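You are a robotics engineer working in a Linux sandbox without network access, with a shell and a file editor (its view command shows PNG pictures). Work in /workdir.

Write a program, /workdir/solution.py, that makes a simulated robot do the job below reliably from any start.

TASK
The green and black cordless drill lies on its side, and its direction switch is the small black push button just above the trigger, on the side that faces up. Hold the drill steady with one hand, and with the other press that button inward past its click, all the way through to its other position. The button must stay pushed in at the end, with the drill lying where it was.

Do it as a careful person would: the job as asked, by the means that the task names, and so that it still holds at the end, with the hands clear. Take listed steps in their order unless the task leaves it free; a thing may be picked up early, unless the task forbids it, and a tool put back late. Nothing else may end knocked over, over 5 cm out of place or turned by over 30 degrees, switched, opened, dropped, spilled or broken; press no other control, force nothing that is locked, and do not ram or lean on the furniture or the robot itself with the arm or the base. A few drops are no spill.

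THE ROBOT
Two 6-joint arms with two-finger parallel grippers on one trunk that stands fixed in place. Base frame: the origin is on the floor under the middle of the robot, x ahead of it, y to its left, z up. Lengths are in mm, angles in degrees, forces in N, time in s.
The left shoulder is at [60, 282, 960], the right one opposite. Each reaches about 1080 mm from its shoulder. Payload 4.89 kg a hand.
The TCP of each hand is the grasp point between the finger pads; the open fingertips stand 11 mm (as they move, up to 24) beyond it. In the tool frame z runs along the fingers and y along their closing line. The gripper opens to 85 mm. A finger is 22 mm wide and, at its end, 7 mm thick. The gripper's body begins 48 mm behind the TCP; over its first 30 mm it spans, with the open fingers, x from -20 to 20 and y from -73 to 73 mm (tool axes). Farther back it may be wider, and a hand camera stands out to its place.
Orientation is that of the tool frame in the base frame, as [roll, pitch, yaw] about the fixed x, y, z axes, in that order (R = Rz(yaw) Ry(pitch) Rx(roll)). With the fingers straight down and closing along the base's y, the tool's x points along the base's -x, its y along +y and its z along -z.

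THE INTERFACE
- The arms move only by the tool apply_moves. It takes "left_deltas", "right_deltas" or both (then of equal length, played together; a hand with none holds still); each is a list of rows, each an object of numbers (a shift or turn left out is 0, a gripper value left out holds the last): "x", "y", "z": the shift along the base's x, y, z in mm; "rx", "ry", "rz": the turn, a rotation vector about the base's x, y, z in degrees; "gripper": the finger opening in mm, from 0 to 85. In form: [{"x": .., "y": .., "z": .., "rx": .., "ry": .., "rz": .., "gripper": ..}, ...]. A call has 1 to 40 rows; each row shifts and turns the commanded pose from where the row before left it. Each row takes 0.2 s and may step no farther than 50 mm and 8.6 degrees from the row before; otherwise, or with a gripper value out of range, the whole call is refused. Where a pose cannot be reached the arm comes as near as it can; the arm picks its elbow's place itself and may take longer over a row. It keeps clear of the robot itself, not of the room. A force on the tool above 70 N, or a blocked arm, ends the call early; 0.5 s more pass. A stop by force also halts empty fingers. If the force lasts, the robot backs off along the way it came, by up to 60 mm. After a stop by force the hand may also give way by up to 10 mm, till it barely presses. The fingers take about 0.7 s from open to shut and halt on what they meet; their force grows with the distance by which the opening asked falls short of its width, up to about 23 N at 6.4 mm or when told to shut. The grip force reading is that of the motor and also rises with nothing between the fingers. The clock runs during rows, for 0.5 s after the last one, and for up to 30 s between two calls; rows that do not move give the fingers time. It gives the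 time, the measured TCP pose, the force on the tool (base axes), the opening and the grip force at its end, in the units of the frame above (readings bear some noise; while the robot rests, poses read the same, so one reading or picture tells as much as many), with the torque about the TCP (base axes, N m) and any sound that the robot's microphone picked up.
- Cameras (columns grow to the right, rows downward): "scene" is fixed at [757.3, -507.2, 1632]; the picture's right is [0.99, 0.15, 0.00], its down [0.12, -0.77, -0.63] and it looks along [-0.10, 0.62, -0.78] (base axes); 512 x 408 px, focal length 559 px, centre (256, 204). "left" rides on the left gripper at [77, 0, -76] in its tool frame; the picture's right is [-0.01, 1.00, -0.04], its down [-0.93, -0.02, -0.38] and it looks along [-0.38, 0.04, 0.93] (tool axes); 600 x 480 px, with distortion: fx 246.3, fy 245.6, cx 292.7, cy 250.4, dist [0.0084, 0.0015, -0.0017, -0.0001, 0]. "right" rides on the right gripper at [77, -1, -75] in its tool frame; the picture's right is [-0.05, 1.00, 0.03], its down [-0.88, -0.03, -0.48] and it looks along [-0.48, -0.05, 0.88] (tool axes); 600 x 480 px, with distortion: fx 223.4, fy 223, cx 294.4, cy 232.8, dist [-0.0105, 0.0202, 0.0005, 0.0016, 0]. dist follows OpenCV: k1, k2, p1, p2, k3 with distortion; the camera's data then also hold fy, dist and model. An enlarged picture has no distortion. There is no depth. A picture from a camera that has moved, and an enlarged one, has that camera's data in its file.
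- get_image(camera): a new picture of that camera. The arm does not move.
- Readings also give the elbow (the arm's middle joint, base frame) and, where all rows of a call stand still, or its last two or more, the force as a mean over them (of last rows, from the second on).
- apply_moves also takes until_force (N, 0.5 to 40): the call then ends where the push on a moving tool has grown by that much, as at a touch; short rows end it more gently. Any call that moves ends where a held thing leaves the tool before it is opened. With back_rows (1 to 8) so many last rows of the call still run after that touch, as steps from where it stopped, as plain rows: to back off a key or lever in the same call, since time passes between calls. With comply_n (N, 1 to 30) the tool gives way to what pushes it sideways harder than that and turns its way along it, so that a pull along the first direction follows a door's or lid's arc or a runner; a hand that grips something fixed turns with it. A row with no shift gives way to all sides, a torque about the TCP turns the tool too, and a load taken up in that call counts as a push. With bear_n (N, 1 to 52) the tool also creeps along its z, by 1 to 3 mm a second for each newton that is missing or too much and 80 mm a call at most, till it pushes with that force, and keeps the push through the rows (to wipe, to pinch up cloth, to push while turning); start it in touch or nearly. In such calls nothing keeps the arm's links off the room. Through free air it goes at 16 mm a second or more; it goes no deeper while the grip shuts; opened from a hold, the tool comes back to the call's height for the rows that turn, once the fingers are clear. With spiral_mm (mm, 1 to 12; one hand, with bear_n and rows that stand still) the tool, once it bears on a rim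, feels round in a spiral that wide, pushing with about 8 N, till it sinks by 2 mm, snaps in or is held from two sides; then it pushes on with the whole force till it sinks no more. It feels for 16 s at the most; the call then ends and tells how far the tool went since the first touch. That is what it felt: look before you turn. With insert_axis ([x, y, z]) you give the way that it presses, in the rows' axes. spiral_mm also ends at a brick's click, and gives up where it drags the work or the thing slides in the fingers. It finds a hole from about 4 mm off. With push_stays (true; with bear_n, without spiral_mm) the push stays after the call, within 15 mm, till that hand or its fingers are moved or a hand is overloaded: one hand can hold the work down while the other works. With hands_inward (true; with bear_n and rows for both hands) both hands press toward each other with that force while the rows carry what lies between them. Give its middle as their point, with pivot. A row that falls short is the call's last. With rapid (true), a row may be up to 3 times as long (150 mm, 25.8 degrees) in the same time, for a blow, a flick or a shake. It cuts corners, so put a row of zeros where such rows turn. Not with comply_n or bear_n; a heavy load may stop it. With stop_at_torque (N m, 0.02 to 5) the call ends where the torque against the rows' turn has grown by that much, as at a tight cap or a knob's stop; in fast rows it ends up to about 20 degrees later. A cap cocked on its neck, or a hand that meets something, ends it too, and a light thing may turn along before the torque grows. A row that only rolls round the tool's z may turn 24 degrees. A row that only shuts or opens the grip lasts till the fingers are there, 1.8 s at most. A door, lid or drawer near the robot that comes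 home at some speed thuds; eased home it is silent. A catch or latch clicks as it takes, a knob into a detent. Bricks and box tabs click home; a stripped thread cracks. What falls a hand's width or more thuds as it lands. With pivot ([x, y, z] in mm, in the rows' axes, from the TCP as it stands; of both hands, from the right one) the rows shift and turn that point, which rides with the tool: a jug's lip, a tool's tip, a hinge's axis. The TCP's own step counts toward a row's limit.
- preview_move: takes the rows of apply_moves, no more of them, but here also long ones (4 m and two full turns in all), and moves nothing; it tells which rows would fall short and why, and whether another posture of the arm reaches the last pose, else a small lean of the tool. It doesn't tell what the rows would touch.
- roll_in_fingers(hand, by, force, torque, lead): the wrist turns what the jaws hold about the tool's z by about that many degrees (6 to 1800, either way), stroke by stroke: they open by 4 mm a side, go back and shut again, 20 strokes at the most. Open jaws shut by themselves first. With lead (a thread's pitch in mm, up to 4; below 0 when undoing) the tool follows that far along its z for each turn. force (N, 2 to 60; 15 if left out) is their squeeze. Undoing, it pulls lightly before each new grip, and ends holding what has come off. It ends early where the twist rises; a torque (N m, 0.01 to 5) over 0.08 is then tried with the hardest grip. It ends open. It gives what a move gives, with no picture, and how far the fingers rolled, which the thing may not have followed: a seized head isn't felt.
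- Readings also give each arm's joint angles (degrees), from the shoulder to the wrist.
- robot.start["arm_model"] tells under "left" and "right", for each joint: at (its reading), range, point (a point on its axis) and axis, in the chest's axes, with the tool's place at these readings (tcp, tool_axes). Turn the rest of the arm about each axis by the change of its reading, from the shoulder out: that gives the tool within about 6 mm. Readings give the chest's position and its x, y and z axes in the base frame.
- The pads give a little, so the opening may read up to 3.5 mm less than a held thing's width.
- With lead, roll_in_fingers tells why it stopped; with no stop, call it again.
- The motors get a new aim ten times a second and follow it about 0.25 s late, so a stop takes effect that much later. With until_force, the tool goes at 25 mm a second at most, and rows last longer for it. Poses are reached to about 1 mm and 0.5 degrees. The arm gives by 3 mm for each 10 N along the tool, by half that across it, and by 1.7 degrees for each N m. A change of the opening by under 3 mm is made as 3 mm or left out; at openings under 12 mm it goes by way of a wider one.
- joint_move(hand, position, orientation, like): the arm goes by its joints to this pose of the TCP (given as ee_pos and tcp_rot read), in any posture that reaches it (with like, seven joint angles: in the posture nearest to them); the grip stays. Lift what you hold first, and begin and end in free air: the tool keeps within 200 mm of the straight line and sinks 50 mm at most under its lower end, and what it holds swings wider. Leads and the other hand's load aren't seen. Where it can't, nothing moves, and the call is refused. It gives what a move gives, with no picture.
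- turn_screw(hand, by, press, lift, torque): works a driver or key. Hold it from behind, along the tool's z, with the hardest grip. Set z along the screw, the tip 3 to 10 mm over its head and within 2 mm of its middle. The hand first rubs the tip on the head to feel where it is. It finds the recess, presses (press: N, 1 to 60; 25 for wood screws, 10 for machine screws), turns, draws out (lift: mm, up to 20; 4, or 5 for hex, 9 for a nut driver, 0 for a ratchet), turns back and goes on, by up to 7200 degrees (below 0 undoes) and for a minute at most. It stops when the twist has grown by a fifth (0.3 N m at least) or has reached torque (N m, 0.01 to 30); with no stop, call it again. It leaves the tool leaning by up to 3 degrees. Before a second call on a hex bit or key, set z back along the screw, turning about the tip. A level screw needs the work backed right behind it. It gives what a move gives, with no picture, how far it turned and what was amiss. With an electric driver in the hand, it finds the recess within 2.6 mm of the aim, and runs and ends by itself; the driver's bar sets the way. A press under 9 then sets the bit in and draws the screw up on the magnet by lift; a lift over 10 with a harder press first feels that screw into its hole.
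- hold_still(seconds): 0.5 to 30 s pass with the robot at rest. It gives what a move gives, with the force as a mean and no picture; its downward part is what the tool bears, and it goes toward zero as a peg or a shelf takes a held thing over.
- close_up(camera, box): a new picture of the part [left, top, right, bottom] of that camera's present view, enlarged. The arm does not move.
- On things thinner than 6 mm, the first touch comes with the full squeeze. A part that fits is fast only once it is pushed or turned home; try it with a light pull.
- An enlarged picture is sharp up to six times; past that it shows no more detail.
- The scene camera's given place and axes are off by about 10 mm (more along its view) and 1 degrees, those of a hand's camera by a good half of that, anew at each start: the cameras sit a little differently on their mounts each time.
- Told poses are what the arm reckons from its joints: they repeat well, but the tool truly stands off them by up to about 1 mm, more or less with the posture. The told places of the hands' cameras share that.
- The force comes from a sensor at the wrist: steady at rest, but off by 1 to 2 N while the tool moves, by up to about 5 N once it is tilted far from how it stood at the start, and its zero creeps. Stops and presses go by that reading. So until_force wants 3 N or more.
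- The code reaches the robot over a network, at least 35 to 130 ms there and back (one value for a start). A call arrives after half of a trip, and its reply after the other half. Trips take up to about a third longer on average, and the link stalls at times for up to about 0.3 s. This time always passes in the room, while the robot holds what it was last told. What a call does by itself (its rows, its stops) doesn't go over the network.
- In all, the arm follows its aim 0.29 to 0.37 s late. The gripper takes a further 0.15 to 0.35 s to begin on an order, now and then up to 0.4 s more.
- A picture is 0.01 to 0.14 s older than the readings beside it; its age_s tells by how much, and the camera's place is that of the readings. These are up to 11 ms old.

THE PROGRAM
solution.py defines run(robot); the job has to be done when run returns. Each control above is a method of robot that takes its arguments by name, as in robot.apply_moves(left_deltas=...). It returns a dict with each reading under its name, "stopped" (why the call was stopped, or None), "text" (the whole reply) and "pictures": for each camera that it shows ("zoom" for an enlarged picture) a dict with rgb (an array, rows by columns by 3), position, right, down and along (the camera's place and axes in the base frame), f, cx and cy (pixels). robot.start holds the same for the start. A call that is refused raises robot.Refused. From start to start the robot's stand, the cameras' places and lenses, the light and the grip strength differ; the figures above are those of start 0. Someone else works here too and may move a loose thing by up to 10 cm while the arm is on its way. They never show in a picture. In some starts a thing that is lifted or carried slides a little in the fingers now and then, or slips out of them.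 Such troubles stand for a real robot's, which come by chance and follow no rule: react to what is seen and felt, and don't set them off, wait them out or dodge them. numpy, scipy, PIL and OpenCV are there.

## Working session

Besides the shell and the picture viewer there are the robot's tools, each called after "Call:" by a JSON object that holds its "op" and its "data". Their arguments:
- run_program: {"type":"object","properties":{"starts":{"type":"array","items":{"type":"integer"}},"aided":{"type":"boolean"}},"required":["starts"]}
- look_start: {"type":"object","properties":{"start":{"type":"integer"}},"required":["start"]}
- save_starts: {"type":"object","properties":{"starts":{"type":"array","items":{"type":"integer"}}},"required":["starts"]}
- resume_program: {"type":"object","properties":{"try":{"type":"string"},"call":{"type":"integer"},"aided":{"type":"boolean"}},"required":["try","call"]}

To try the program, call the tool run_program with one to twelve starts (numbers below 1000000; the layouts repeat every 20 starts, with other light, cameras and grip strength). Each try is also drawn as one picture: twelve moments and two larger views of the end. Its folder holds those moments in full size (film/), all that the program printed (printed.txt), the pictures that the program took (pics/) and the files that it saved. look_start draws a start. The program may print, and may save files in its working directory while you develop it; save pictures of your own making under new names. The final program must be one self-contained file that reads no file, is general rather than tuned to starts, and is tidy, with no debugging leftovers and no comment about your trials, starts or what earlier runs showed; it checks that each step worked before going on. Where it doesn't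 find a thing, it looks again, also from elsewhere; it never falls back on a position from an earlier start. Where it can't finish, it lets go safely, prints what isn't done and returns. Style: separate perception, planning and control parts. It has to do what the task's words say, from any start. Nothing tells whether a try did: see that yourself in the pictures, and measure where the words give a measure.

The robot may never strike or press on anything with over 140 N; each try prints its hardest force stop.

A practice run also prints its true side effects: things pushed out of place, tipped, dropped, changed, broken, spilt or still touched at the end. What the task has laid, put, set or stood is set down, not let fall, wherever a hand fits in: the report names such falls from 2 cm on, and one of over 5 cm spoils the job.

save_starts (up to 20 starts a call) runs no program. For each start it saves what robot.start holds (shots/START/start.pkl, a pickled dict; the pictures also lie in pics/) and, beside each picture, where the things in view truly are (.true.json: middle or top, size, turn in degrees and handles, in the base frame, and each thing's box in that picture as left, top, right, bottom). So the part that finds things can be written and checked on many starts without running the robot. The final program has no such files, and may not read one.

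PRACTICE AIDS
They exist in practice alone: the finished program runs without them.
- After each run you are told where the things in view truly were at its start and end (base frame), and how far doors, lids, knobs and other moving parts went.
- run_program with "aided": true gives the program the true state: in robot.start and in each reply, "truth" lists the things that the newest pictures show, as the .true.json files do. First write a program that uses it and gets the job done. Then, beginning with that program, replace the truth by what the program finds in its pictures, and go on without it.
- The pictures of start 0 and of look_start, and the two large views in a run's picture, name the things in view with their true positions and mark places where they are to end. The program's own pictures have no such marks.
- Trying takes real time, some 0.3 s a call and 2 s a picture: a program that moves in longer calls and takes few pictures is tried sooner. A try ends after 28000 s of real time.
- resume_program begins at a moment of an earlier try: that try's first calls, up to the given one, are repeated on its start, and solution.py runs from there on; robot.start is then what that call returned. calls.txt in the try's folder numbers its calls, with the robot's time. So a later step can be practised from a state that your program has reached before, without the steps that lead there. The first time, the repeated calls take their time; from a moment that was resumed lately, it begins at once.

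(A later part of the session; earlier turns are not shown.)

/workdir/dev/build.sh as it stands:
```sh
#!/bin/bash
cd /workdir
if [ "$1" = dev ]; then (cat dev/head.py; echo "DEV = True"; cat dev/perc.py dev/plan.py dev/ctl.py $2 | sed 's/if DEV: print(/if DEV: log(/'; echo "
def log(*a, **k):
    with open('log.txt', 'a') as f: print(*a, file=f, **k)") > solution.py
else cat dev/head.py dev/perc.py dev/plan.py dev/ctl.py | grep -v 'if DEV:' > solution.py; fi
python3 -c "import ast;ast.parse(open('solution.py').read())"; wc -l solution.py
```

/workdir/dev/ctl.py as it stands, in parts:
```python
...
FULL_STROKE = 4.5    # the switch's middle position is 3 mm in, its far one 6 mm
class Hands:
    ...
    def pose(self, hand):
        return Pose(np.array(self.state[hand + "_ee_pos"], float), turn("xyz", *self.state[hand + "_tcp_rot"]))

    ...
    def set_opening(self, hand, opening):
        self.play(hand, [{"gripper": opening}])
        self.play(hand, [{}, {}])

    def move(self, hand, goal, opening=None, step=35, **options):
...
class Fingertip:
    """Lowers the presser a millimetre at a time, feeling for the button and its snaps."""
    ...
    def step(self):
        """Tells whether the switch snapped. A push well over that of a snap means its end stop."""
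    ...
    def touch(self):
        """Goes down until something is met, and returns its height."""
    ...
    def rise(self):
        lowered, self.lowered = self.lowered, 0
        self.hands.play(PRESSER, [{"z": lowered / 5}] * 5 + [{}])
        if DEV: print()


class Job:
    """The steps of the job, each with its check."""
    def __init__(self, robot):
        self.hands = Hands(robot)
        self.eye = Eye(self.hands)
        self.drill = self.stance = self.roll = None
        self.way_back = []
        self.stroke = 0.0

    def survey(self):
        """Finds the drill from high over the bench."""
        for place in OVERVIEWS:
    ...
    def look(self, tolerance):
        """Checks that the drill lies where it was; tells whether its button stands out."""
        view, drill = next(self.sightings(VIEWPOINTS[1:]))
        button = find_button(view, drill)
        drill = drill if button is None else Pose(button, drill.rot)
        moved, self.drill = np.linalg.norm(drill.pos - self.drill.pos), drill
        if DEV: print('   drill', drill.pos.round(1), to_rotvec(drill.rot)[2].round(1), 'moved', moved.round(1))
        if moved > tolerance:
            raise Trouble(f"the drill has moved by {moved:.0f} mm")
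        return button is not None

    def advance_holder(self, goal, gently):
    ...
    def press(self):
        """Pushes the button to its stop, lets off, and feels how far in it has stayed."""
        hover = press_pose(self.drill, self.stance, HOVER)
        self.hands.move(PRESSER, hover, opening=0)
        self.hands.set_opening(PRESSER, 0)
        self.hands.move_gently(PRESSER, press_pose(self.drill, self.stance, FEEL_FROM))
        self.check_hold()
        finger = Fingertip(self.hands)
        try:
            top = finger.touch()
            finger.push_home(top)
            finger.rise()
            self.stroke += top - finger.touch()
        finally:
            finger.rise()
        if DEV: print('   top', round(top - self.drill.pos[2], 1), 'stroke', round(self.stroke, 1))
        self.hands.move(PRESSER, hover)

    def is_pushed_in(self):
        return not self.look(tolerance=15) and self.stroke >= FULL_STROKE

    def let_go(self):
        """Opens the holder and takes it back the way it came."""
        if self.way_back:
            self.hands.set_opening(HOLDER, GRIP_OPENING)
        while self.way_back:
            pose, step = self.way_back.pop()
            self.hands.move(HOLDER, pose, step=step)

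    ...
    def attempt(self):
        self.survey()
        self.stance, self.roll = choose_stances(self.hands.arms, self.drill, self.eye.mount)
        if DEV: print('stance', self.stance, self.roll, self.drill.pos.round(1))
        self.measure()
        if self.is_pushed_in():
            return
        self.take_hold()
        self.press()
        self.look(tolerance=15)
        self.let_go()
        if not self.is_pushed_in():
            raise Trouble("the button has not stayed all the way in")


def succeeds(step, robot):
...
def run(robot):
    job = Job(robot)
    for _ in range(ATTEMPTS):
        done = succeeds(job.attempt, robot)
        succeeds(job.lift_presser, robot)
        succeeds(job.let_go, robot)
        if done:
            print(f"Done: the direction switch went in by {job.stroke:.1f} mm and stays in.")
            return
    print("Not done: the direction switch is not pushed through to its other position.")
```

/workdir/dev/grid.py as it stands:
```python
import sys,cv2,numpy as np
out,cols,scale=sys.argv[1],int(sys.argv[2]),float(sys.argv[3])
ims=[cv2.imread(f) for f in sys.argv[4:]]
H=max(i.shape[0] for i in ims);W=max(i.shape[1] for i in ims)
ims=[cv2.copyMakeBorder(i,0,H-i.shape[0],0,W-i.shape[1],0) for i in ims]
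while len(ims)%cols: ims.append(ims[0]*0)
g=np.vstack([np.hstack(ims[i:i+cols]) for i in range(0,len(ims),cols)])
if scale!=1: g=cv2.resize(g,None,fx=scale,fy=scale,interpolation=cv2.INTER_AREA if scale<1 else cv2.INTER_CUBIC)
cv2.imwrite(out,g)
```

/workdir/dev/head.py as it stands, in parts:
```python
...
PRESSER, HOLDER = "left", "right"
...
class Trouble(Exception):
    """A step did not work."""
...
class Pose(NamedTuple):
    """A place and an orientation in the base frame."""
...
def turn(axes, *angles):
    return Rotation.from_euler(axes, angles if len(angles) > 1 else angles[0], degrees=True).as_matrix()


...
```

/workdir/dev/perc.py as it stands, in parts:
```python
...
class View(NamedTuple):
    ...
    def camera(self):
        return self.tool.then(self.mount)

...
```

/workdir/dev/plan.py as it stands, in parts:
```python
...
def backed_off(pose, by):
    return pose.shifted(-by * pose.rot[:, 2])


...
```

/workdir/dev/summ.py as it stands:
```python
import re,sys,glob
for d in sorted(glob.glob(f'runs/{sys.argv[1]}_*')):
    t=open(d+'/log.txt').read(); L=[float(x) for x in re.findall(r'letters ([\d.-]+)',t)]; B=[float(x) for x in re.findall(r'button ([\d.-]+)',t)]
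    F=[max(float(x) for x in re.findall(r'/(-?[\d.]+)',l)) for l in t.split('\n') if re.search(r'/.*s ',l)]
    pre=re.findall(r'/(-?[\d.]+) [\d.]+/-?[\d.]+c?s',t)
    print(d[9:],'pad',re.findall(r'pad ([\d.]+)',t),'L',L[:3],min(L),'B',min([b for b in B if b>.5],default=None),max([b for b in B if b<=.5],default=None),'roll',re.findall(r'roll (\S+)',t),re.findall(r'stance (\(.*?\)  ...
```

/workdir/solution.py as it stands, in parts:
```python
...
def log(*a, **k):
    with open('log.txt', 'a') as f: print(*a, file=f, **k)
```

Call:
{"op": "run_program", "data": {"starts": [200,202,203,204,205,207,208,209,210,211,212,214]}}

```text
start 200: the program ran to its end; ended at 121 s after 83 calls; force stops 0; side effects: none; picture: runs/011_start200/film.png
truly, at the start (base frame, mm): cordless drill middle [881.0, 24.0, 811.0], turned -87.0 degrees; drill battery middle [785.0, 48.0, 808.0], turned -87.0 degrees
truly, at the end (base frame, mm): cordless drill middle [881.0, 24.0, 811.0], turned -87.0 degrees; drill direction switch middle [923.0, 33.0, 806.0], slid to -3.0 (shut -3.0, open 3.0); drill chuck middle [961.0, 108.0, 809.0], turned to -0.9 degrees (shut 0.0, open 360.0); chuck sleeve middle [960.0, 105.0, 809.0], turned to 1.5 degrees (shut 0.0, open 180.0); drill trigger middle [908.0, 54.0, 809.0], slid to -0.0 (shut 0.0, open 8.0); drill torque collar middle [957.0, 74.0, 809.0], turned to 288.0 degrees (shut 0.0, open 288.0); patterned exercise book cover middle [924.0, 78.0, 783.0], turned to -0.0 degrees (shut 0.0, open 175.0); black cash book cover middle [846.0, 76.0, 780.0], turned to -0.0 degrees (shut 0.0, open 175.0); patterned exercise book middle [925.0, 76.0, 781.0], turned -83.0 degrees; black cash book middle [846.0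, 75.0, 776.0], turned -86.0 degrees; drill battery middle [785.0, 48.0, 808.0], turned -87.0 degrees; drill speed slider middle [984.0, 34.0, 810.0], slid to 0.0 (shut 0.0, open 10.0); stapled order booklet middle [925.0, 50.0, 773.0], turned -80.0 degrees; paper receipt middle [995.0, 89.0, 784.0], its own corners [[969.0, 130.0, 784.0], [974.0, 45.0, 784.0], [1020.0, 48.0, 784.0], [1015.0, 133.0, 784.0]], 100% lying open; scrap backing board middle [813.0, 243.0, 781.0], turned -17.0 degrees; drill bit block middle [978.0, 287.0, 784.0], turned -84.0 degrees
truly, parts that move: drill trigger slides from 0 (shut) to 8 (open) mm: -0 at the start, -0 to -0 on the way, -0 at the end; black cash book cover turns from 0 (shut) to 175 (open) degrees: -0 at the start, -0 to -0 on the way, -0 at the end; drill torque collar turns from 0 (shut) to 288 (open) degrees: 288 at the start, 288 to 288 on the way, 288 at the end; chuck sleeve turns from 0 (shut) to 180 (open) degrees: 1.5 at the start, 1.5 to 1.5 on the way, 1.5 at the end; drill chuck turns from 0 (shut) to 360 (open) degrees: -0.9 at the start, -0.9 to -0.9 on the way, -0.9 at the end; patterned exercise book cover turns from 0 (shut) to 175 (open) degrees: -0 at the start, -0 to -0 on the way, -0 at the end; drill direction switch slides from -3 (shut) to 3 (open) mm: 3 at the start, -3 to 3 on the way, -3 at the end; drill speed slider slides from 0 (shut) to 10 (open) mm: 0 at the start, 0 to 0 on the way, 0 at the end
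Done: the direction switch went in by 6.2 mm and stays in.

start 202: the program ran to its end; ended at 125 s after 83 calls; force stops 0; side effects: none; picture: runs/011_start202/film.png
truly, at the start (base frame, mm): cordless drill middle [922.0, 50.0, 809.0], turned -89.0 degrees
truly, at the end (base frame, mm): cordless drill middle [922.0, 50.0, 809.0], turned -89.0 degrees; drill direction switch middle [964.0, 57.0, 804.0], slid to -3.0 (shut -3.0, open 3.0); drill trigger middle [951.0, 79.0, 807.0], slid to -0.0 (shut 0.0, open 8.0); drill chuck middle [1006.0, 131.0, 807.0], turned to 0.0 degrees (shut 0.0, open 360.0); chuck sleeve middle [1005.0, 127.0, 807.0], turned to 0.0 degrees (shut 0.0, open 180.0); black cash book cover middle [898.0, 107.0, 777.0], turned to -0.0 degrees (shut 0.0, open 175.0); drill torque collar middle [1001.0, 97.0, 807.0], turned to 288.0 degrees (shut 0.0, open 288.0); drill battery middle [828.0, 79.0, 806.0], turned -89.0 degrees; black cash book middle [898.0, 106.0, 774.0], turned -89.0 degrees; patterned exercise book cover middle [971.0, 106.0, 781.0], turned to -0.0 degrees (shut 0.0, open 175.0); patterned exercise book middle [971.0, 105.0, 779.0], turned -86.0 degrees; drill speed slider middle [1025.0, 55.0, 808.0], slid to 0.0 (shut 0.0, open 10.0); stapled order booklet middle [981.0, 74.0, 771.0], turned -83.0 degrees; scrap backing board middle [882.0, 290.0, 779.0], turned -8.0 degrees; paper receipt middle [1052.0, 111.0, 782.0], its own corners [[1028.0, 153.0, 782.0], [1029.0, 68.0, 782.0], [1075.0, 69.0, 782.0], [1074.0, 154.0, 782.0]], 100% lying open; drill bit block middle [1042.0, 301.0, 781.0], turned -89.0 degrees
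truly, parts that move: drill trigger slides from 0 (shut) to 8 (open) mm: -0 at the start, -0 to -0 on the way, -0 at the end; black cash book cover turns from 0 (shut) to 175 (open) degrees: -0 at the start, -0 to -0 on the way, -0 at the end; drill torque collar turns from 0 (shut) to 288 (open) degrees: 288 at the start, 288 to 288 on the way, 288 at the end; patterned exercise book cover turns from 0 (shut) to 175 (open) degrees: -0 at the start, -0 to -0 on the way, -0 at the end; chuck sleeve turns from 0 (shut) to 180 (open) degrees: 0 at the start, 0 to 0 on the way, 0 at the end; drill speed slider slides from 0 (shut) to 10 (open) mm: 0 at the start, 0 to 0 on the way, 0 at the end; drill direction switch slides from -3 (shut) to 3 (open) mm: 3 at the start, -3 to 3 on the way, -3 at the end; drill chuck turns from 0 (shut) to 360 (open) degrees: 0 at the start, 0 to 0 on the way, 0 at the end
Done: the direction switch went in by 5.9 mm and stays in.

start 203: the program ran to its end; ended at 124 s after 84 calls; force stops 0; side effects: none; picture: runs/011_start203/film.png
truly, at the start (base frame, mm): cordless drill middle [920.0, 77.0, 820.0], turned -85.0 degrees
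truly, at the end (base frame, mm): cordless drill middle [920.0, 77.0, 820.0], turned -85.0 degrees; drill direction switch middle [961.0, 87.0, 815.0], slid to -3.0 (shut -3.0, open 3.0); drill trigger middle [947.0, 108.0, 817.0], slid to -0.0 (shut 0.0, open 8.0); drill chuck middle [998.0, 163.0, 818.0], turned to 0.0 degrees (shut 0.0, open 360.0); chuck sleeve middle [998.0, 160.0, 818.0], turned to 0.0 degrees (shut 0.0, open 180.0); drill torque collar middle [995.0, 129.0, 818.0], turned to 288.0 degrees (shut 0.0, open 288.0); black cash book cover middle [890.0, 130.0, 788.0], turned to -0.0 degrees (shut 0.0, open 175.0); patterned exercise book cover middle [962.0, 134.0, 792.0], turned to -0.0 degrees (shut 0.0, open 175.0); black cash book middle [890.0, 128.0, 785.0], turned -85.0 degrees; drill battery middle [824.0, 100.0, 816.0], turned -85.0 degrees; patterned exercise book middle [962.0, 132.0, 790.0], turned -82.0 degrees; drill speed slider middle [1022.0, 89.0, 818.0], slid to 0.0 (shut 0.0, open 10.0); stapled order booklet middle [979.0, 106.0, 782.0], turned -79.0 degrees; scrap backing board middle [858.0, 313.0, 790.0], turned 7.0 degrees; paper receipt middle [1046.0, 147.0, 792.0], its own corners [[1020.0, 187.0, 792.0], [1027.0, 103.0, 792.0], [1073.0, 107.0, 792.0], [1066.0, 191.0, 792.0]], 100% lying open; drill bit block middle [1027.0, 341.0, 792.0], turned -86.0 degrees
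truly, parts that move: drill trigger slides from 0 (shut) to 8 (open) mm: -0 at the start, -0 to -0 on the way, -0 at the end; black cash book cover turns from 0 (shut) to 175 (open) degrees: -0 at the start, -0 to -0 on the way, -0 at the end; drill torque collar turns from 0 (shut) to 288 (open) degrees: 288 at the start, 288 to 288 on the way, 288 at the end; patterned exercise book cover turns from 0 (shut) to 175 (open) degrees: -0 at the start, -0 to -0 on the way, -0 at the end; chuck sleeve turns from 0 (shut) to 180 (open) degrees: 0 at the start, 0 to 0 on the way, 0 at the end; drill speed slider slides from 0 (shut) to 10 (open) mm: 0 at the start, 0 to 0 on the way, 0 at the end; drill direction switch slides from -3 (shut) to 3 (open) mm: 3 at the start, -3 to 3 on the way, -3 at the end; drill chuck turns from 0 (shut) to 360 (open) degrees: 0 at the start, 0 to 0 on the way, 0 at the end
Done: the direction switch went in by 5.6 mm and stays in.

start 204: the program ran to its end; ended at 122 s after 82 calls; force stops 0; side effects: none; picture: runs/011_start204/film.png
truly, at the start (base frame, mm): cordless drill middle [846.0, 124.0, 813.0], turned -84.0 degrees; scrap backing board middle [776.0, 348.0, 783.0], turned -18.0 degrees; drill battery middle [750.0, 144.0, 809.0], turned -84.0 degrees
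truly, at the end (base frame, mm): cordless drill middle [846.0, 125.0, 813.0], turned -84.0 degrees; drill direction switch middle [887.0, 136.0, 808.0], slid to -3.0 (shut -3.0, open 3.0); drill trigger middle [872.0, 156.0, 811.0], slid to -0.0 (shut 0.0, open 8.0); drill chuck middle [922.0, 213.0, 811.0], turned to 0.0 degrees (shut 0.0, open 360.0); chuck sleeve middle [921.0, 209.0, 811.0], turned to 0.0 degrees (shut 0.0, open 180.0); drill torque collar middle [919.0, 179.0, 811.0], turned to 288.0 degrees (shut 0.0, open 288.0); black cash book cover middle [823.0, 181.0, 781.0], turned to -0.0 degrees (shut 0.0, open 175.0); patterned exercise book cover middle [892.0, 187.0, 785.0], turned to -0.0 degrees (shut 0.0, open 175.0); black cash book middle [823.0, 180.0, 778.0], turned -83.0 degrees; patterned exercise book middle [892.0, 186.0, 783.0], turned -81.0 degrees; drill battery middle [749.0, 145.0, 809.0], turned -84.0 degrees; drill speed slider middle [948.0, 140.0, 812.0], slid to 0.0 (shut 0.0, open 10.0); stapled order booklet middle [906.0, 157.0, 775.0], turned -77.0 degrees; scrap backing board middle [776.0, 348.0, 783.0], turned -18.0 degrees; paper receipt middle [973.0, 201.0, 786.0], its own corners [[945.0, 241.0, 786.0], [954.0, 156.0, 786.0], [1000.0, 161.0, 786.0], [991.0, 246.0, 786.0]], 100% lying open; drill bit block middle [949.0, 394.0, 787.0], turned -86.0 degrees
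truly, parts that move: drill trigger slides from 0 (shut) to 8 (open) mm: -0 at the start, -0 to -0 on the way, -0 at the end; black cash book cover turns from 0 (shut) to 175 (open) degrees: -0 at the start, -0 to -0 on the way, -0 at the end; drill torque collar turns from 0 (shut) to 288 (open) degrees: 288 at the start, 288 to 288 on the way, 288 at the end; drill speed slider slides from 0 (shut) to 10 (open) mm: 0 at the start, 0 to 0 on the way, 0 at the end; chuck sleeve turns from 0 (shut) to 180 (open) degrees: 0 at the start, 0 to 0 on the way, 0 at the end; patterned exercise book cover turns from 0 (shut) to 175 (open) degrees: -0 at the start, -0 to -0 on the way, -0 at the end; drill chuck turns from 0 (shut) to 360 (open) degrees: 0 at the start, 0 to 0 on the way, 0 at the end; drill direction switch slides from -3 (shut) to 3 (open) mm: 3 at the start, -3 to 3 on the way, -3 at the end
Done: the direction switch went in by 5.6 mm and stays in.

start 205: the program ran to its end; ended at 129 s after 82 calls; force stops 0; side effects: none; picture: runs/011_start205/film.png
truly, at the start (base frame, mm): cordless drill middle [886.0, 43.0, 821.0], turned -90.0 degrees; drill battery middle [792.0, 73.0, 818.0], turned -90.0 degrees; scrap backing board middle [889.0, 287.0, 791.0], turned -30.0 degrees
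truly, at the end (base frame, mm): cordless drill middle [886.0, 43.0, 821.0], turned -90.0 degrees; drill direction switch middle [928.0, 50.0, 816.0], slid to -3.0 (shut -3.0, open 3.0); drill trigger middle [915.0, 72.0, 819.0], slid to -0.0 (shut 0.0, open 8.0); drill chuck middle [971.0, 123.0, 820.0], turned to 0.0 degrees (shut 0.0, open 360.0); chuck sleeve middle [970.0, 120.0, 820.0], turned to 0.0 degrees (shut 0.0, open 180.0); drill torque collar middle [965.0, 89.0, 820.0], turned to 288.0 degrees (shut 0.0, open 288.0); black cash book cover middle [869.0, 102.0, 789.0], turned to -0.0 degrees (shut 0.0, open 175.0); patterned exercise book cover middle [938.0, 101.0, 793.0], turned to -0.0 degrees (shut 0.0, open 175.0); black cash book middle [869.0, 101.0, 786.0], turned -89.0 degrees; patterned exercise book middle [938.0, 99.0, 791.0], turned -87.0 degrees; drill battery middle [792.0, 73.0, 818.0], turned -90.0 degrees; drill speed slider middle [989.0, 47.0, 820.0], slid to 0.0 (shut 0.0, open 10.0); stapled order booklet middle [956.0, 71.0, 783.0], turned -83.0 degrees; scrap backing board middle [889.0, 287.0, 791.0], turned -30.0 degrees; paper receipt middle [1027.0, 107.0, 794.0], its own corners [[1003.0, 149.0, 794.0], [1004.0, 64.0, 794.0], [1050.0, 65.0, 794.0], [1049.0, 150.0, 794.0]], 100% lying open; drill bit block middle [1023.0, 290.0, 795.0], turned -88.0 degrees
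truly, parts that move: drill trigger slides from 0 (shut) to 8 (open) mm: -0 at the start, -0 to -0 on the way, -0 at the end; black cash book cover turns from 0 (shut) to 175 (open) degrees: -0 at the start, -0 to -0 on the way, -0 at the end; drill torque collar turns from 0 (shut) to 288 (open) degrees: 288 at the start, 288 to 288 on the way, 288 at the end; chuck sleeve turns from 0 (shut) to 180 (open) degrees: 0 at the start, 0 to 0 on the way, 0 at the end; patterned exercise book cover turns from 0 (shut) to 175 (open) degrees: -0 at the start, -0 to -0 on the way, -0 at the end; drill chuck turns from 0 (shut) to 360 (open) degrees: 0 at the start, 0 to 0 on the way, 0 at the end; drill direction switch slides from -3 (shut) to 3 (open) mm: 3 at the start, -3 to 3 on the way, -3 at the end; drill speed slider slides from 0 (shut) to 10 (open) mm: 0 at the start, 0 to 0 on the way, 0 at the end
Done: the direction switch went in by 6.0 mm and stays in.

start 207: the program ran to its end; ended at 122 s after 86 calls; force stops 0; side effects: none; picture: runs/011_start207/film.png
truly, at the start (base frame, mm): cordless drill middle [926.0, 52.0, 805.0], turned -88.0 degrees
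truly, at the end (base frame, mm): cordless drill middle [926.0, 52.0, 805.0], turned -87.0 degrees; drill direction switch middle [968.0, 61.0, 799.0], slid to -3.0 (shut -3.0, open 3.0); drill trigger middle [954.0, 82.0, 802.0], slid to -0.0 (shut 0.0, open 8.0); drill chuck middle [1007.0, 136.0, 803.0], turned to 0.0 degrees (shut 0.0, open 360.0); chuck sleeve middle [1007.0, 133.0, 803.0], turned to 0.0 degrees (shut 0.0, open 180.0); drill torque collar middle [1003.0, 102.0, 803.0], turned to 288.0 degrees (shut 0.0, open 288.0); black cash book cover middle [899.0, 106.0, 773.0], turned to -0.0 degrees (shut 0.0, open 175.0); drill battery middle [831.0, 79.0, 801.0], turned -87.0 degrees; black cash book middle [899.0, 104.0, 770.0], turned -87.0 degrees; patterned exercise book cover middle [969.0, 107.0, 777.0], turned to -0.0 degrees (shut 0.0, open 175.0); patterned exercise book middle [969.0, 106.0, 775.0], turned -84.0 degrees; drill speed slider middle [1029.0, 61.0, 803.0], slid to -0.0 (shut 0.0, open 10.0); stapled order booklet middle [982.0, 78.0, 767.0], turned -81.0 degrees; paper receipt middle [1051.0, 117.0, 777.0], its own corners [[1026.0, 158.0, 777.0], [1030.0, 73.0, 777.0], [1076.0, 76.0, 777.0], [1072.0, 161.0, 777.0]], 100% lying open; scrap backing board middle [920.0, 308.0, 775.0], turned 2.0 degrees; drill bit block middle [1036.0, 303.0, 778.0], turned -91.0 degrees
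truly, parts that move: drill trigger slides from 0 (shut) to 8 (open) mm: -0 at the start, -0 to -0 on the way, -0 at the end; black cash book cover turns from 0 (shut) to 175 (open) degrees: -0 at the start, -0 to -0 on the way, -0 at the end; drill torque collar turns from 0 (shut) to 288 (open) degrees: 288 at the start, 288 to 288 on the way, 288 at the end; patterned exercise book cover turns from 0 (shut) to 175 (open) degrees: -0 at the start, -0 to -0 on the way, -0 at the end; chuck sleeve turns from 0 (shut) to 180 (open) degrees: 0 at the start, 0 to 0 on the way, 0 at the end; drill chuck turns from 0 (shut) to 360 (open) degrees: 0 at the start, 0 to 0 on the way, 0 at the end; drill direction switch slides from -3 (shut) to 3 (open) mm: 3 at the start, -3 to 3 on the way, -3 at the end; drill speed slider slides from 0 (shut) to 10 (open) mm: 0 at the start, 0 to 0 on the way, -0 at the end
Done: the direction switch went in by 6.2 mm and stays in.

start 208: the program ran to its end; ended at 120 s after 83 calls; force stops 0; side effects: none; picture: runs/011_start208/film.png
truly, at the start (base frame, mm): cordless drill middle [900.0, 21.0, 823.0], turned -89.0 degrees
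truly, at the end (base frame, mm): cordless drill middle [900.0, 21.0, 823.0], turned -89.0 degrees; drill direction switch middle [942.0, 28.0, 818.0], slid to -3.0 (shut -3.0, open 3.0); drill trigger middle [929.0, 50.0, 821.0], slid to -0.0 (shut 0.0, open 8.0); drill chuck middle [984.0, 102.0, 821.0], turned to 0.0 degrees (shut 0.0, open 360.0); chuck sleeve middle [983.0, 98.0, 821.0], turned to 0.0 degrees (shut 0.0, open 180.0); drill torque collar middle [978.0, 68.0, 821.0], turned to 288.0 degrees (shut 0.0, open 288.0); black cash book cover middle [878.0, 80.0, 791.0], turned to -0.0 degrees (shut 0.0, open 175.0); patterned exercise book cover middle [952.0, 79.0, 795.0], turned to -0.0 degrees (shut 0.0, open 175.0); black cash book middle [878.0, 79.0, 788.0], turned -88.0 degrees; drill battery middle [806.0, 50.0, 819.0], turned -89.0 degrees; patterned exercise book middle [952.0, 78.0, 793.0], turned -87.0 degrees; drill speed slider middle [1003.0, 26.0, 822.0], slid to -0.0 (shut 0.0, open 10.0); stapled order booklet middle [956.0, 50.0, 785.0], turned -83.0 degrees; paper receipt middle [1027.0, 86.0, 796.0], its own corners [[1004.0, 128.0, 796.0], [1005.0, 43.0, 796.0], [1051.0, 43.0, 796.0], [1050.0, 128.0, 796.0]], 100% lying open; scrap backing board middle [883.0, 277.0, 793.0], turned 6.0 degrees; drill bit block middle [1013.0, 283.0, 795.0], turned -87.0 degrees
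truly, parts that move: drill trigger slides from 0 (shut) to 8 (open) mm: -0 at the start, -0 to -0 on the way, -0 at the end; black cash book cover turns from 0 (shut) to 175 (open) degrees: -0 at the start, -0 to -0 on the way, -0 at the end; drill torque collar turns from 0 (shut) to 288 (open) degrees: 288 at the start, 288 to 288 on the way, 288 at the end; chuck sleeve turns from 0 (shut) to 180 (open) degrees: 0 at the start, 0 to 0 on the way, 0 at the end; patterned exercise book cover turns from 0 (shut) to 175 (open) degrees: -0 at the start, -0 to -0 on the way, -0 at the end; drill speed slider slides from 0 (shut) to 10 (open) mm: 0 at the start, 0 to 0 on the way, -0 at the end; drill direction switch slides from -3 (shut) to 3 (open) mm: 3 at the start, -3 to 3 on the way, -3 at the end; drill chuck turns from 0 (shut) to 360 (open) degrees: 0 at the start, 0 to 0 on the way, 0 at the end
Done: the direction switch went in by 5.8 mm and stays in.

start 209: the program ran to its end; ended at 123 s after 84 calls; force stops 0; side effects: none; picture: runs/011_start209/film.png
truly, at the start (base frame, mm): cordless drill middle [917.0, 74.0, 819.0], turned -83.0 degrees
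truly, at the end (base frame, mm): cordless drill middle [917.0, 74.0, 819.0], turned -83.0 degrees; drill direction switch middle [959.0, 86.0, 814.0], slid to -3.0 (shut -3.0, open 3.0); drill trigger middle [943.0, 106.0, 817.0], slid to -0.0 (shut 0.0, open 8.0); drill chuck middle [992.0, 163.0, 818.0], turned to 0.0 degrees (shut 0.0, open 360.0); chuck sleeve middle [992.0, 160.0, 818.0], turned to 0.0 degrees (shut 0.0, open 180.0); drill torque collar middle [990.0, 129.0, 818.0], turned to 288.0 degrees (shut 0.0, open 288.0); black cash book cover middle [885.0, 126.0, 788.0], turned to -0.0 degrees (shut 0.0, open 175.0); black cash book middle [885.0, 125.0, 785.0], turned -83.0 degrees; drill battery middle [820.0, 93.0, 816.0], turned -83.0 degrees; patterned exercise book cover middle [958.0, 132.0, 792.0], turned to -0.0 degrees (shut 0.0, open 175.0); patterned exercise book middle [958.0, 131.0, 789.0], turned -80.0 degrees; scrap backing board middle [860.0, 293.0, 790.0], turned 35.0 degrees; stapled order booklet middle [972.0, 102.0, 781.0], turned -77.0 degrees; drill speed slider middle [1019.0, 90.0, 818.0], slid to 0.0 (shut 0.0, open 10.0); paper receipt middle [1039.0, 146.0, 792.0], its own corners [[1011.0, 186.0, 792.0], [1021.0, 101.0, 792.0], [1067.0, 107.0, 792.0], [1057.0, 191.0, 792.0]], 100% lying open; drill bit block middle [1005.0, 341.0, 793.0], turned -81.0 degrees
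truly, parts that move: black cash book cover turns from 0 (shut) to 175 (open) degrees: -0 at the start, -0 to -0 on the way, -0 at the end; drill trigger slides from 0 (shut) to 8 (open) mm: -0 at the start, -0 to -0 on the way, -0 at the end; drill torque collar turns from 0 (shut) to 288 (open) degrees: 288 at the start, 288 to 288 on the way, 288 at the end; patterned exercise book cover turns from 0 (shut) to 175 (open) degrees: -0 at the start, -0 to -0 on the way, -0 at the end; chuck sleeve turns from 0 (shut) to 180 (open) degrees: 0 at the start, 0 to 0 on the way, 0 at the end; drill chuck turns from 0 (shut) to 360 (open) degrees: 0 at the start, 0 to 0 on the way, 0 at the end; drill direction switch slides from -3 (shut) to 3 (open) mm: 3 at the start, -3 to 3 on the way, -3 at the end; drill speed slider slides from 0 (shut) to 10 (open) mm: 0 at the start, 0 to 0 on the way, 0 at the end
Done: the direction switch went in by 5.9 mm and stays in.

start 210: the program ran to its end; ended at 123 s after 86 calls; force stops 0; side effects: none; picture: runs/011_start210/film.png
truly, at the start (base frame, mm): cordless drill middle [888.0, -121.0, 815.0], turned -96.0 degrees; drill battery middle [798.0, -81.0, 812.0], turned -96.0 degrees; sanded wooden disc middle [939.0, -419.0, 778.0], turned -85.0 degrees
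truly, at the end (base frame, mm): cordless drill middle [889.0, -121.0, 815.0], turned -95.0 degrees; drill direction switch middle [932.0, -118.0, 810.0], slid to -3.0 (shut -3.0, open 3.0); drill trigger middle [921.0, -95.0, 813.0], slid to -0.0 (shut 0.0, open 8.0); drill chuck middle [981.0, -49.0, 813.0], turned to -0.0 degrees (shut 0.0, open 360.0); chuck sleeve middle [980.0, -53.0, 813.0], turned to 0.0 degrees (shut 0.0, open 180.0); drill torque collar middle [972.0, -82.0, 813.0], turned to 288.0 degrees (shut 0.0, open 288.0); black cash book cover middle [868.0, -64.0, 783.0], turned to -0.0 degrees (shut 0.0, open 175.0); patterned exercise book cover middle [939.0, -73.0, 787.0], turned to -0.0 degrees (shut 0.0, open 175.0); black cash book middle [868.0, -65.0, 780.0], turned -95.0 degrees; patterned exercise book middle [939.0, -74.0, 785.0], turned -92.0 degrees; drill battery middle [799.0, -82.0, 812.0], turned -95.0 degrees; stapled order booklet middle [943.0, -102.0, 777.0], turned -89.0 degrees; drill speed slider middle [992.0, -126.0, 813.0], slid to 0.0 (shut 0.0, open 10.0); scrap backing board middle [915.0, 111.0, 785.0], turned -42.0 degrees; paper receipt middle [1017.0, -73.0, 788.0], its own corners [[998.0, -28.0, 788.0], [990.0, -113.0, 787.0], [1036.0, -117.0, 787.0], [1043.0, -32.0, 787.0]], 100% lying open; drill bit block middle [1036.0, 116.0, 789.0], turned -96.0 degrees
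truly, parts that move: black cash book cover turns from 0 (shut) to 175 (open) degrees: -0 at the start, -0 to -0 on the way, -0 at the end; drill trigger slides from 0 (shut) to 8 (open) mm: -0 at the start, -0 to -0 on the way, -0 at the end; drill chuck turns from 0 (shut) to 360 (open) degrees: 0 at the start, 0 to 0 on the way, -0 at the end; chuck sleeve turns from 0 (shut) to 180 (open) degrees: 0 at the start, 0 to 0 on the way, 0 at the end; drill torque collar turns from 0 (shut) to 288 (open) degrees: 288 at the start, 288 to 288 on the way, 288 at the end; patterned exercise book cover turns from 0 (shut) to 175 (open) degrees: -0 at the start, -0 to -0 on the way, -0 at the end; drill direction switch slides from -3 (shut) to 3 (open) mm: 3 at the start, -3 to 3 on the way, -3 at the end; drill speed slider slides from 0 (shut) to 10 (open) mm: 0 at the start, 0 to 0 on the way, 0 at the end
Done: the direction switch went in by 6.1 mm and stays in.

start 211: the program ran to its end; ended at 125 s after 85 calls; force stops 0; side effects: none; picture: runs/011_start211/film.png
truly, at the start (base frame, mm): cordless drill middle [868.0, -103.0, 813.0], turned -95.0 degrees; drill battery middle [777.0, -65.0, 809.0], turned -95.0 degrees; sanded wooden disc middle [939.0, -412.0, 775.0], turned -56.0 degrees; sanded wooden disc middle [944.0, -358.0, 775.0], turned -37.0 degrees
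truly, at the end (base frame, mm): cordless drill middle [867.0, -103.0, 813.0], turned -95.0 degrees; drill direction switch middle [910.0, -99.0, 808.0], slid to -3.0 (shut -3.0, open 3.0); drill trigger middle [899.0, -76.0, 811.0], slid to -0.0 (shut 0.0, open 8.0); drill chuck middle [958.0, -30.0, 811.0], turned to 0.0 degrees (shut 0.0, open 360.0); chuck sleeve middle [957.0, -33.0, 811.0], turned to 0.0 degrees (shut 0.0, open 180.0); drill torque collar middle [950.0, -63.0, 811.0], turned to 288.0 degrees (shut 0.0, open 288.0); black cash book cover middle [849.0, -42.0, 781.0], turned to -0.0 degrees (shut 0.0, open 175.0); drill battery middle [776.0, -65.0, 809.0], turned -95.0 degrees; black cash book middle [849.0, -44.0, 778.0], turned -94.0 degrees; patterned exercise book cover middle [923.0, -50.0, 785.0], turned to -0.0 degrees (shut 0.0, open 175.0); patterned exercise book middle [923.0, -51.0, 783.0], turned -91.0 degrees; drill speed slider middle [970.0, -107.0, 812.0], slid to 0.0 (shut 0.0, open 10.0); stapled order booklet middle [928.0, -81.0, 775.0], turned -88.0 degrees; scrap backing board middle [869.0, 144.0, 783.0], turned 14.0 degrees; paper receipt middle [1001.0, -50.0, 786.0], its own corners [[982.0, -6.0, 786.0], [975.0, -91.0, 786.0], [1021.0, -94.0, 786.0], [1027.0, -10.0, 786.0]], 100% lying open; drill bit block middle [1006.0, 133.0, 787.0], turned -96.0 degrees
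truly, parts that move: black cash book cover turns from 0 (shut) to 175 (open) degrees: -0 at the start, -0 to -0 on the way, -0 at the end; drill trigger slides from 0 (shut) to 8 (open) mm: -0 at the start, -0 to -0 on the way, -0 at the end; chuck sleeve turns from 0 (shut) to 180 (open) degrees: 0 at the start, 0 to 0 on the way, 0 at the end; drill torque collar turns from 0 (shut) to 288 (open) degrees: 288 at the start, 288 to 288 on the way, 288 at the end; patterned exercise book cover turns from 0 (shut) to 175 (open) degrees: -0 at the start, -0 to -0 on the way, -0 at the end; drill direction switch slides from -3 (shut) to 3 (open) mm: 3 at the start, -3 to 3 on the way, -3 at the end; drill chuck turns from 0 (shut) to 360 (open) degrees: 0 at the start, 0 to 0 on the way, 0 at the end; drill speed slider slides from 0 (shut) to 10 (open) mm: 0 at the start, 0 to 0 on the way, 0 at the end
Done: the direction switch went in by 5.8 mm and stays in.

start 212: the program ran to its end; ended at 123 s after 85 calls; force stops 0; side effects: none; picture: runs/011_start212/film.png
truly, at the start (base frame, mm): cordless drill middle [856.0, 57.0, 815.0], turned -85.0 degrees
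truly, at the end (base frame, mm): cordless drill middle [856.0, 57.0, 815.0], turned -85.0 degrees; drill direction switch middle [898.0, 68.0, 810.0], slid to -3.0 (shut -3.0, open 3.0); drill trigger middle [883.0, 88.0, 813.0], slid to -0.0 (shut 0.0, open 8.0); drill chuck middle [934.0, 144.0, 813.0], turned to -0.0 degrees (shut 0.0, open 360.0); chuck sleeve middle [934.0, 140.0, 813.0], turned to 0.0 degrees (shut 0.0, open 180.0); drill torque collar middle [931.0, 110.0, 813.0], turned to 288.0 degrees (shut 0.0, open 288.0); patterned exercise book cover middle [898.0, 114.0, 787.0], turned to -0.0 degrees (shut 0.0, open 175.0); black cash book cover middle [824.0, 110.0, 783.0], turned to -0.0 degrees (shut 0.0, open 175.0); patterned exercise book middle [899.0, 113.0, 785.0], turned -82.0 degrees; black cash book middle [825.0, 108.0, 780.0], turned -84.0 degrees; drill battery middle [760.0, 80.0, 812.0], turned -85.0 degrees; drill speed slider middle [959.0, 70.0, 813.0], slid to 0.0 (shut 0.0, open 10.0); scrap backing board middle [795.0, 261.0, 785.0], turned 0.0 degrees; stapled order booklet middle [912.0, 86.0, 777.0], turned -79.0 degrees; paper receipt middle [980.0, 127.0, 788.0], its own corners [[954.0, 168.0, 787.0], [961.0, 83.0, 787.0], [1007.0, 87.0, 787.0], [999.0, 172.0, 787.0]], 100% lying open; drill bit block middle [960.0, 327.0, 788.0], turned -91.0 degrees
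truly, parts that move: drill trigger slides from 0 (shut) to 8 (open) mm: -0 at the start, -0 to -0 on the way, -0 at the end; black cash book cover turns from 0 (shut) to 175 (open) degrees: -0 at the start, -0 to -0 on the way, -0 at the end; drill torque collar turns from 0 (shut) to 288 (open) degrees: 288 at the start, 288 to 288 on the way, 288 at the end; chuck sleeve turns from 0 (shut) to 180 (open) degrees: 0 at the start, 0 to 0 on the way, 0 at the end; patterned exercise book cover turns from 0 (shut) to 175 (open) degrees: -0 at the start, -0 to -0 on the way, -0 at the end; drill chuck turns from 0 (shut) to 360 (open) degrees: 0 at the start, 0 to 0 on the way, -0 at the end; drill speed slider slides from 0 (shut) to 10 (open) mm: 0 at the start, 0 to 0 on the way, 0 at the end; drill direction switch slides from -3 (shut) to 3 (open) mm: 3 at the start, -3 to 3 on the way, -3 at the end
Done: the direction switch went in by 5.9 mm and stays in.

start 214: the program ran to its end; ended at 124 s after 83 calls; force stops 0; side effects: none; picture: runs/011_start214/film.png
truly, at the start (base frame, mm): cordless drill middle [912.0, -7.0, 812.0], turned -92.0 degrees; scrap backing board middle [920.0, 227.0, 782.0], turned 23.0 degrees
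truly, at the end (base frame, mm): cordless drill middle [912.0, -7.0, 812.0], turned -92.0 degrees; drill direction switch middle [955.0, -2.0, 806.0], slid to -3.0 (shut -3.0, open 3.0); drill trigger middle [943.0, 20.0, 809.0], slid to -0.0 (shut 0.0, open 8.0); drill chuck middle [1000.0, 69.0, 810.0], turned to 0.0 degrees (shut 0.0, open 360.0); chuck sleeve middle [1000.0, 66.0, 810.0], turned to 0.0 degrees (shut 0.0, open 180.0); black cash book cover middle [893.0, 49.0, 780.0], turned to -0.0 degrees (shut 0.0, open 175.0); drill battery middle [820.0, 27.0, 808.0], turned -92.0 degrees; drill torque collar middle [993.0, 36.0, 810.0], turned to 288.0 degrees (shut 0.0, open 288.0); black cash book middle [893.0, 48.0, 777.0], turned -92.0 degrees; patterned exercise book cover middle [962.0, 45.0, 784.0], turned to -0.0 degrees (shut 0.0, open 175.0); patterned exercise book middle [962.0, 43.0, 782.0], turned -89.0 degrees; scrap backing board middle [920.0, 227.0, 782.0], turned 23.0 degrees; drill speed slider middle [1016.0, -7.0, 810.0], slid to -0.0 (shut 0.0, open 10.0); stapled order booklet middle [973.0, 12.0, 774.0], turned -86.0 degrees; paper receipt middle [1046.0, 46.0, 784.0], its own corners [[1024.0, 89.0, 784.0], [1021.0, 4.0, 784.0], [1067.0, 2.0, 784.0], [1070.0, 87.0, 784.0]], 100% lying open; drill bit block middle [1039.0, 235.0, 786.0], turned -88.0 degrees
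truly, parts that move: black cash book cover turns from 0 (shut) to 175 (open) degrees: -0 at the start, -0 to -0 on the way, -0 at the end; drill trigger slides from 0 (shut) to 8 (open) mm: -0 at the start, -0 to -0 on the way, -0 at the end; drill torque collar turns from 0 (shut) to 288 (open) degrees: 288 at the start, 288 to 288 on the way, 288 at the end; patterned exercise book cover turns from 0 (shut) to 175 (open) degrees: -0 at the start, -0 to -0 on the way, -0 at the end; chuck sleeve turns from 0 (shut) to 180 (open) degrees: 0 at the start, 0 to 0 on the way, 0 at the end; drill direction switch slides from -3 (shut) to 3 (open) mm: 3 at the start, -3 to 3 on the way, -3 at the end; drill chuck turns from 0 (shut) to 360 (open) degrees: 0 at the start, 0 to 0 on the way, 0 at the end; drill speed slider slides from 0 (shut) to 10 (open) mm: 0 at the start, 0 to 0 on the way, -0 at the end
Done: the direction switch went in by 6.1 mm and stays in.
```

```bash
cd /workdir; python3 dev/summ.py 011 | tr -d "'"; python3 dev/grid.py dev/b.png 6 0.45 $(for d in runs/011_*; do ls $d/pics/*zoom.png | sed -n 8p; done) $(for d in runs/011_*; do ls $d/pics/*zoom.png | tail -1; done)
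```

```text
start200 pad [0.97] L [0.83, 0.94, 0.64] 0.64 B 0.87 0.18 roll [0.22] [(-50, 35) 20] mv 0.5 w [53.4] [(-1.7, 6.2)] snap [2.8, 3.2] F [11.2] gap 46
start202 pad [0.96] L [0.78, 0.84, 0.62] 0.6 B 0.87 0.18 roll [1.17] [(-50, 35) 20] mv 0.9 w [53.6] [(-2.0, 5.9)] snap [4.8] F [11.2] gap 45
start203 pad [0.95] L [0.74, 0.89, 0.64] 0.59 B 0.82 0.14 roll [0.16] [(-50, 35) 25] mv 1.0 w [54.1] [(-1.7, 5.6)] snap [4.2, 4.5] F [13.6] gap 43
start204 pad [0.94] L [0.8, 0.93, 0.73] 0.67 B 0.88 0.14 roll [0.1] [(-50, 35) 20] mv 1.0 w [53.5] [(-2.2, 5.6)] snap [5.6, 3.3] F [11.3] gap 45
start205 pad [0.94] L [0.92, 0.86, 0.65] 0.65 B 0.87 0.13 roll [-1.17] [(-50, 35) 20] mv 0.9 w [53.6] [(-1.6, 6.0)] snap [5.5, 2.6] F [10.5] gap 45
start207 pad [0.95] L [0.77, 0.79, 0.56] 0.56 B 0.87 0.19 roll [-0.35] [(-50, 35) 20] mv 0.5 w [53.6] [(-1.2, 6.2)] snap [7.1] F [16.5] gap 44
start208 pad [0.94] L [0.78, 0.95, 0.69] 0.66 B 0.85 0.13 roll [-0.22] [(-50, 35) 20] mv 0.7 w [53.5] [(-2.3, 5.8)] snap [6.5] F [11.8] gap 44
start209 pad [0.97] L [0.75, 0.84, 0.7] 0.6 B 0.84 0.13 roll [0.27] [(-50, 35) 25] mv 1.0 w [53.9] [(-0.9, 5.9)] snap [6.9] F [16.7] gap 44
start210 pad [0.97] L [0.73, 0.82, 0.6] 0.6 B 0.8 0.14 roll [-0.6] [(-42, 35) 20] mv 0.6 w [53.7] [(-1.7, 6.1)] snap [7.0] F [15.8] gap 43
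start211 pad [0.96] L [0.66, 0.77, 0.6] 0.6 B 0.86 0.15 roll [-0.19] [(-50, 35) 20] mv 0.7 w [53.6] [(-1.5, 5.8)] snap [3.3, 4.0] F [12.7] gap 46
start212 pad [0.96] L [0.89, 0.9, 0.69] 0.69 B 0.87 0.14 roll [0.19] [(-50, 35) 20] mv 0.3 w [53.6] [(-2.5, 5.9)] snap [5.9] F [13.4] gap 46
start214 pad [0.98] L [0.76, 0.88, 0.58] 0.58 B 0.84 0.16 roll [0.43] [(-50, 35) 20] mv 0.5 w [53.6] [(-1.7, 6.1)] snap [3.9, 3.6] F [12.1] gap 45
```

View /workdir/dev/b.png

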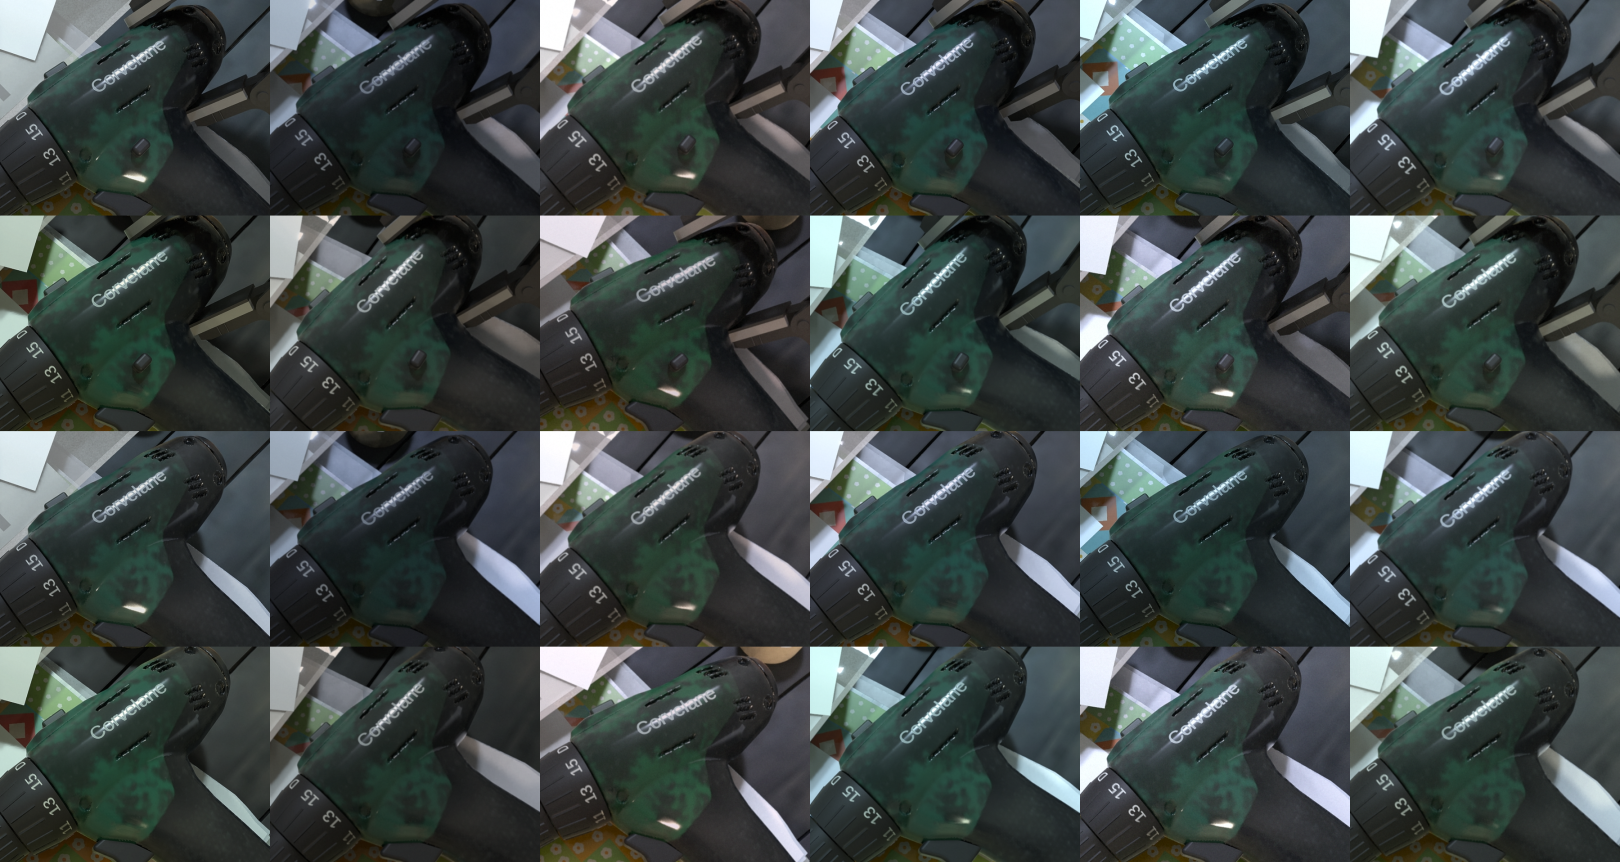

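```bash
cd /workdir; python3 - <<'E'
s=open('dev/ctl.py').read()
s=s.replace('''        self.way_back = []
        self.stroke = 0.0
''','''        self.way_back = []
        self.button_stands_out = True
        self.button_top = -np.inf
        self.stroke = 0.0
''')
s=s.replace('''"""Checks that the drill lies where it was; tells whether its button stands out."""''','''"""Checks that the drill lies where it was, and notes whether its button stands out."""''')
s=s.replace('''        drill = drill if button is None else Pose(button, drill.rot)
''','''        self.button_stands_out = button is not None
        if self.button_stands_out:
            drill = Pose(button, drill.rot)
''').replace('''        return button is not None
''','')
s=s.replace('''            top = finger.touch()
            finger.push_home(top)
            finger.rise()
            self.stroke += top - finger.touch()
''','''            touched = finger.touch()
            self.button_top = max(self.button_top, touched)
            if self.button_stands_out or self.button_top - touched < FULL_STROKE:
                finger.push_home(touched)
                finger.rise()
                touched = finger.touch()
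            self.stroke = self.button_top - touched
''').replace("round(top - self.drill.pos[2], 1)","round(self.button_top - self.drill.pos[2], 1)")
s=s.replace('''        return not self.look(tolerance=15) and self.stroke >= FULL_STROKE
''','''        """Whether the button was felt to stay at the end of its stroke, and is seen to be sunk."""
        self.look(tolerance=15)
        return self.stroke >= FULL_STROKE and not self.button_stands_out
''')
s=s.replace('''        self.press()
        self.look(tolerance=15)
        self.let_go()
        if not self.is_pushed_in():
            raise Trouble("the button has not stayed all the way in")
''','''        self.press()
        if not self.is_pushed_in():
            raise Trouble("the button did not go all the way in")
        self.let_go()
        if not self.is_pushed_in():
            raise Trouble("the button has not stayed in")
''')
s=s.replace('''print("Not done: the direction switch is not pushed through to its other position.")''','''print("Not done: the direction switch was not found to stay in its other position.")''')
open('dev/ctl.py','w').write(s)
E
cat > dev/exp2.py <<'E'


# experiment: injected faults
COUNT = {'spots': 0, 'hold': 0, 'push': 0}
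_spots, _find, _hold, _push = dark_green_spots, find_lettering, Job.take_hold, Fingertip.push_home
def dark_green_spots(view, distance):
    COUNT['spots'] += 1
    return [] if COUNT['spots'] == 1 else _spots(view, distance)
def find_lettering(view, guess, reach, swing=9, rise=0):
    off = view.camera.pos - guess.pos
    if swing == 9 and COUNT['push'] == 0 and off[1] > 25 and np.hypot(*off[:2]) < 65:
        log('blinded'); return None
    return _find(view, guess, reach, swing, rise)
def take_hold(self):
    COUNT['hold'] += 1
    if COUNT['hold'] == 1:
        stale = self.drill; _hold(self); H = self.hands
        p = H.pose(HOLDER); H.move(HOLDER, Pose(p.pos + [-12, 35, 1], turn('z', 6) @ p.rot), step=4)
        H.set_opening(HOLDER, 85); H.move(HOLDER, backed_off(H.pose(HOLDER), 55), step=10)
        self.way_back = self.way_back[:2]; self.let_go(); self.drill = stale
    _hold(self)
def push_home(self, top):
    COUNT['push'] += 1
    if COUNT['push'] == 1:
        while not self.step(): pass
        raise Trouble('injected after the first snap')
    _push(self, top)
Job.take_hold, Fingertip.push_home = take_hold, push_home
E
dev/build.sh dev dev/exp2.py
```

```text
821 solution.py
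```

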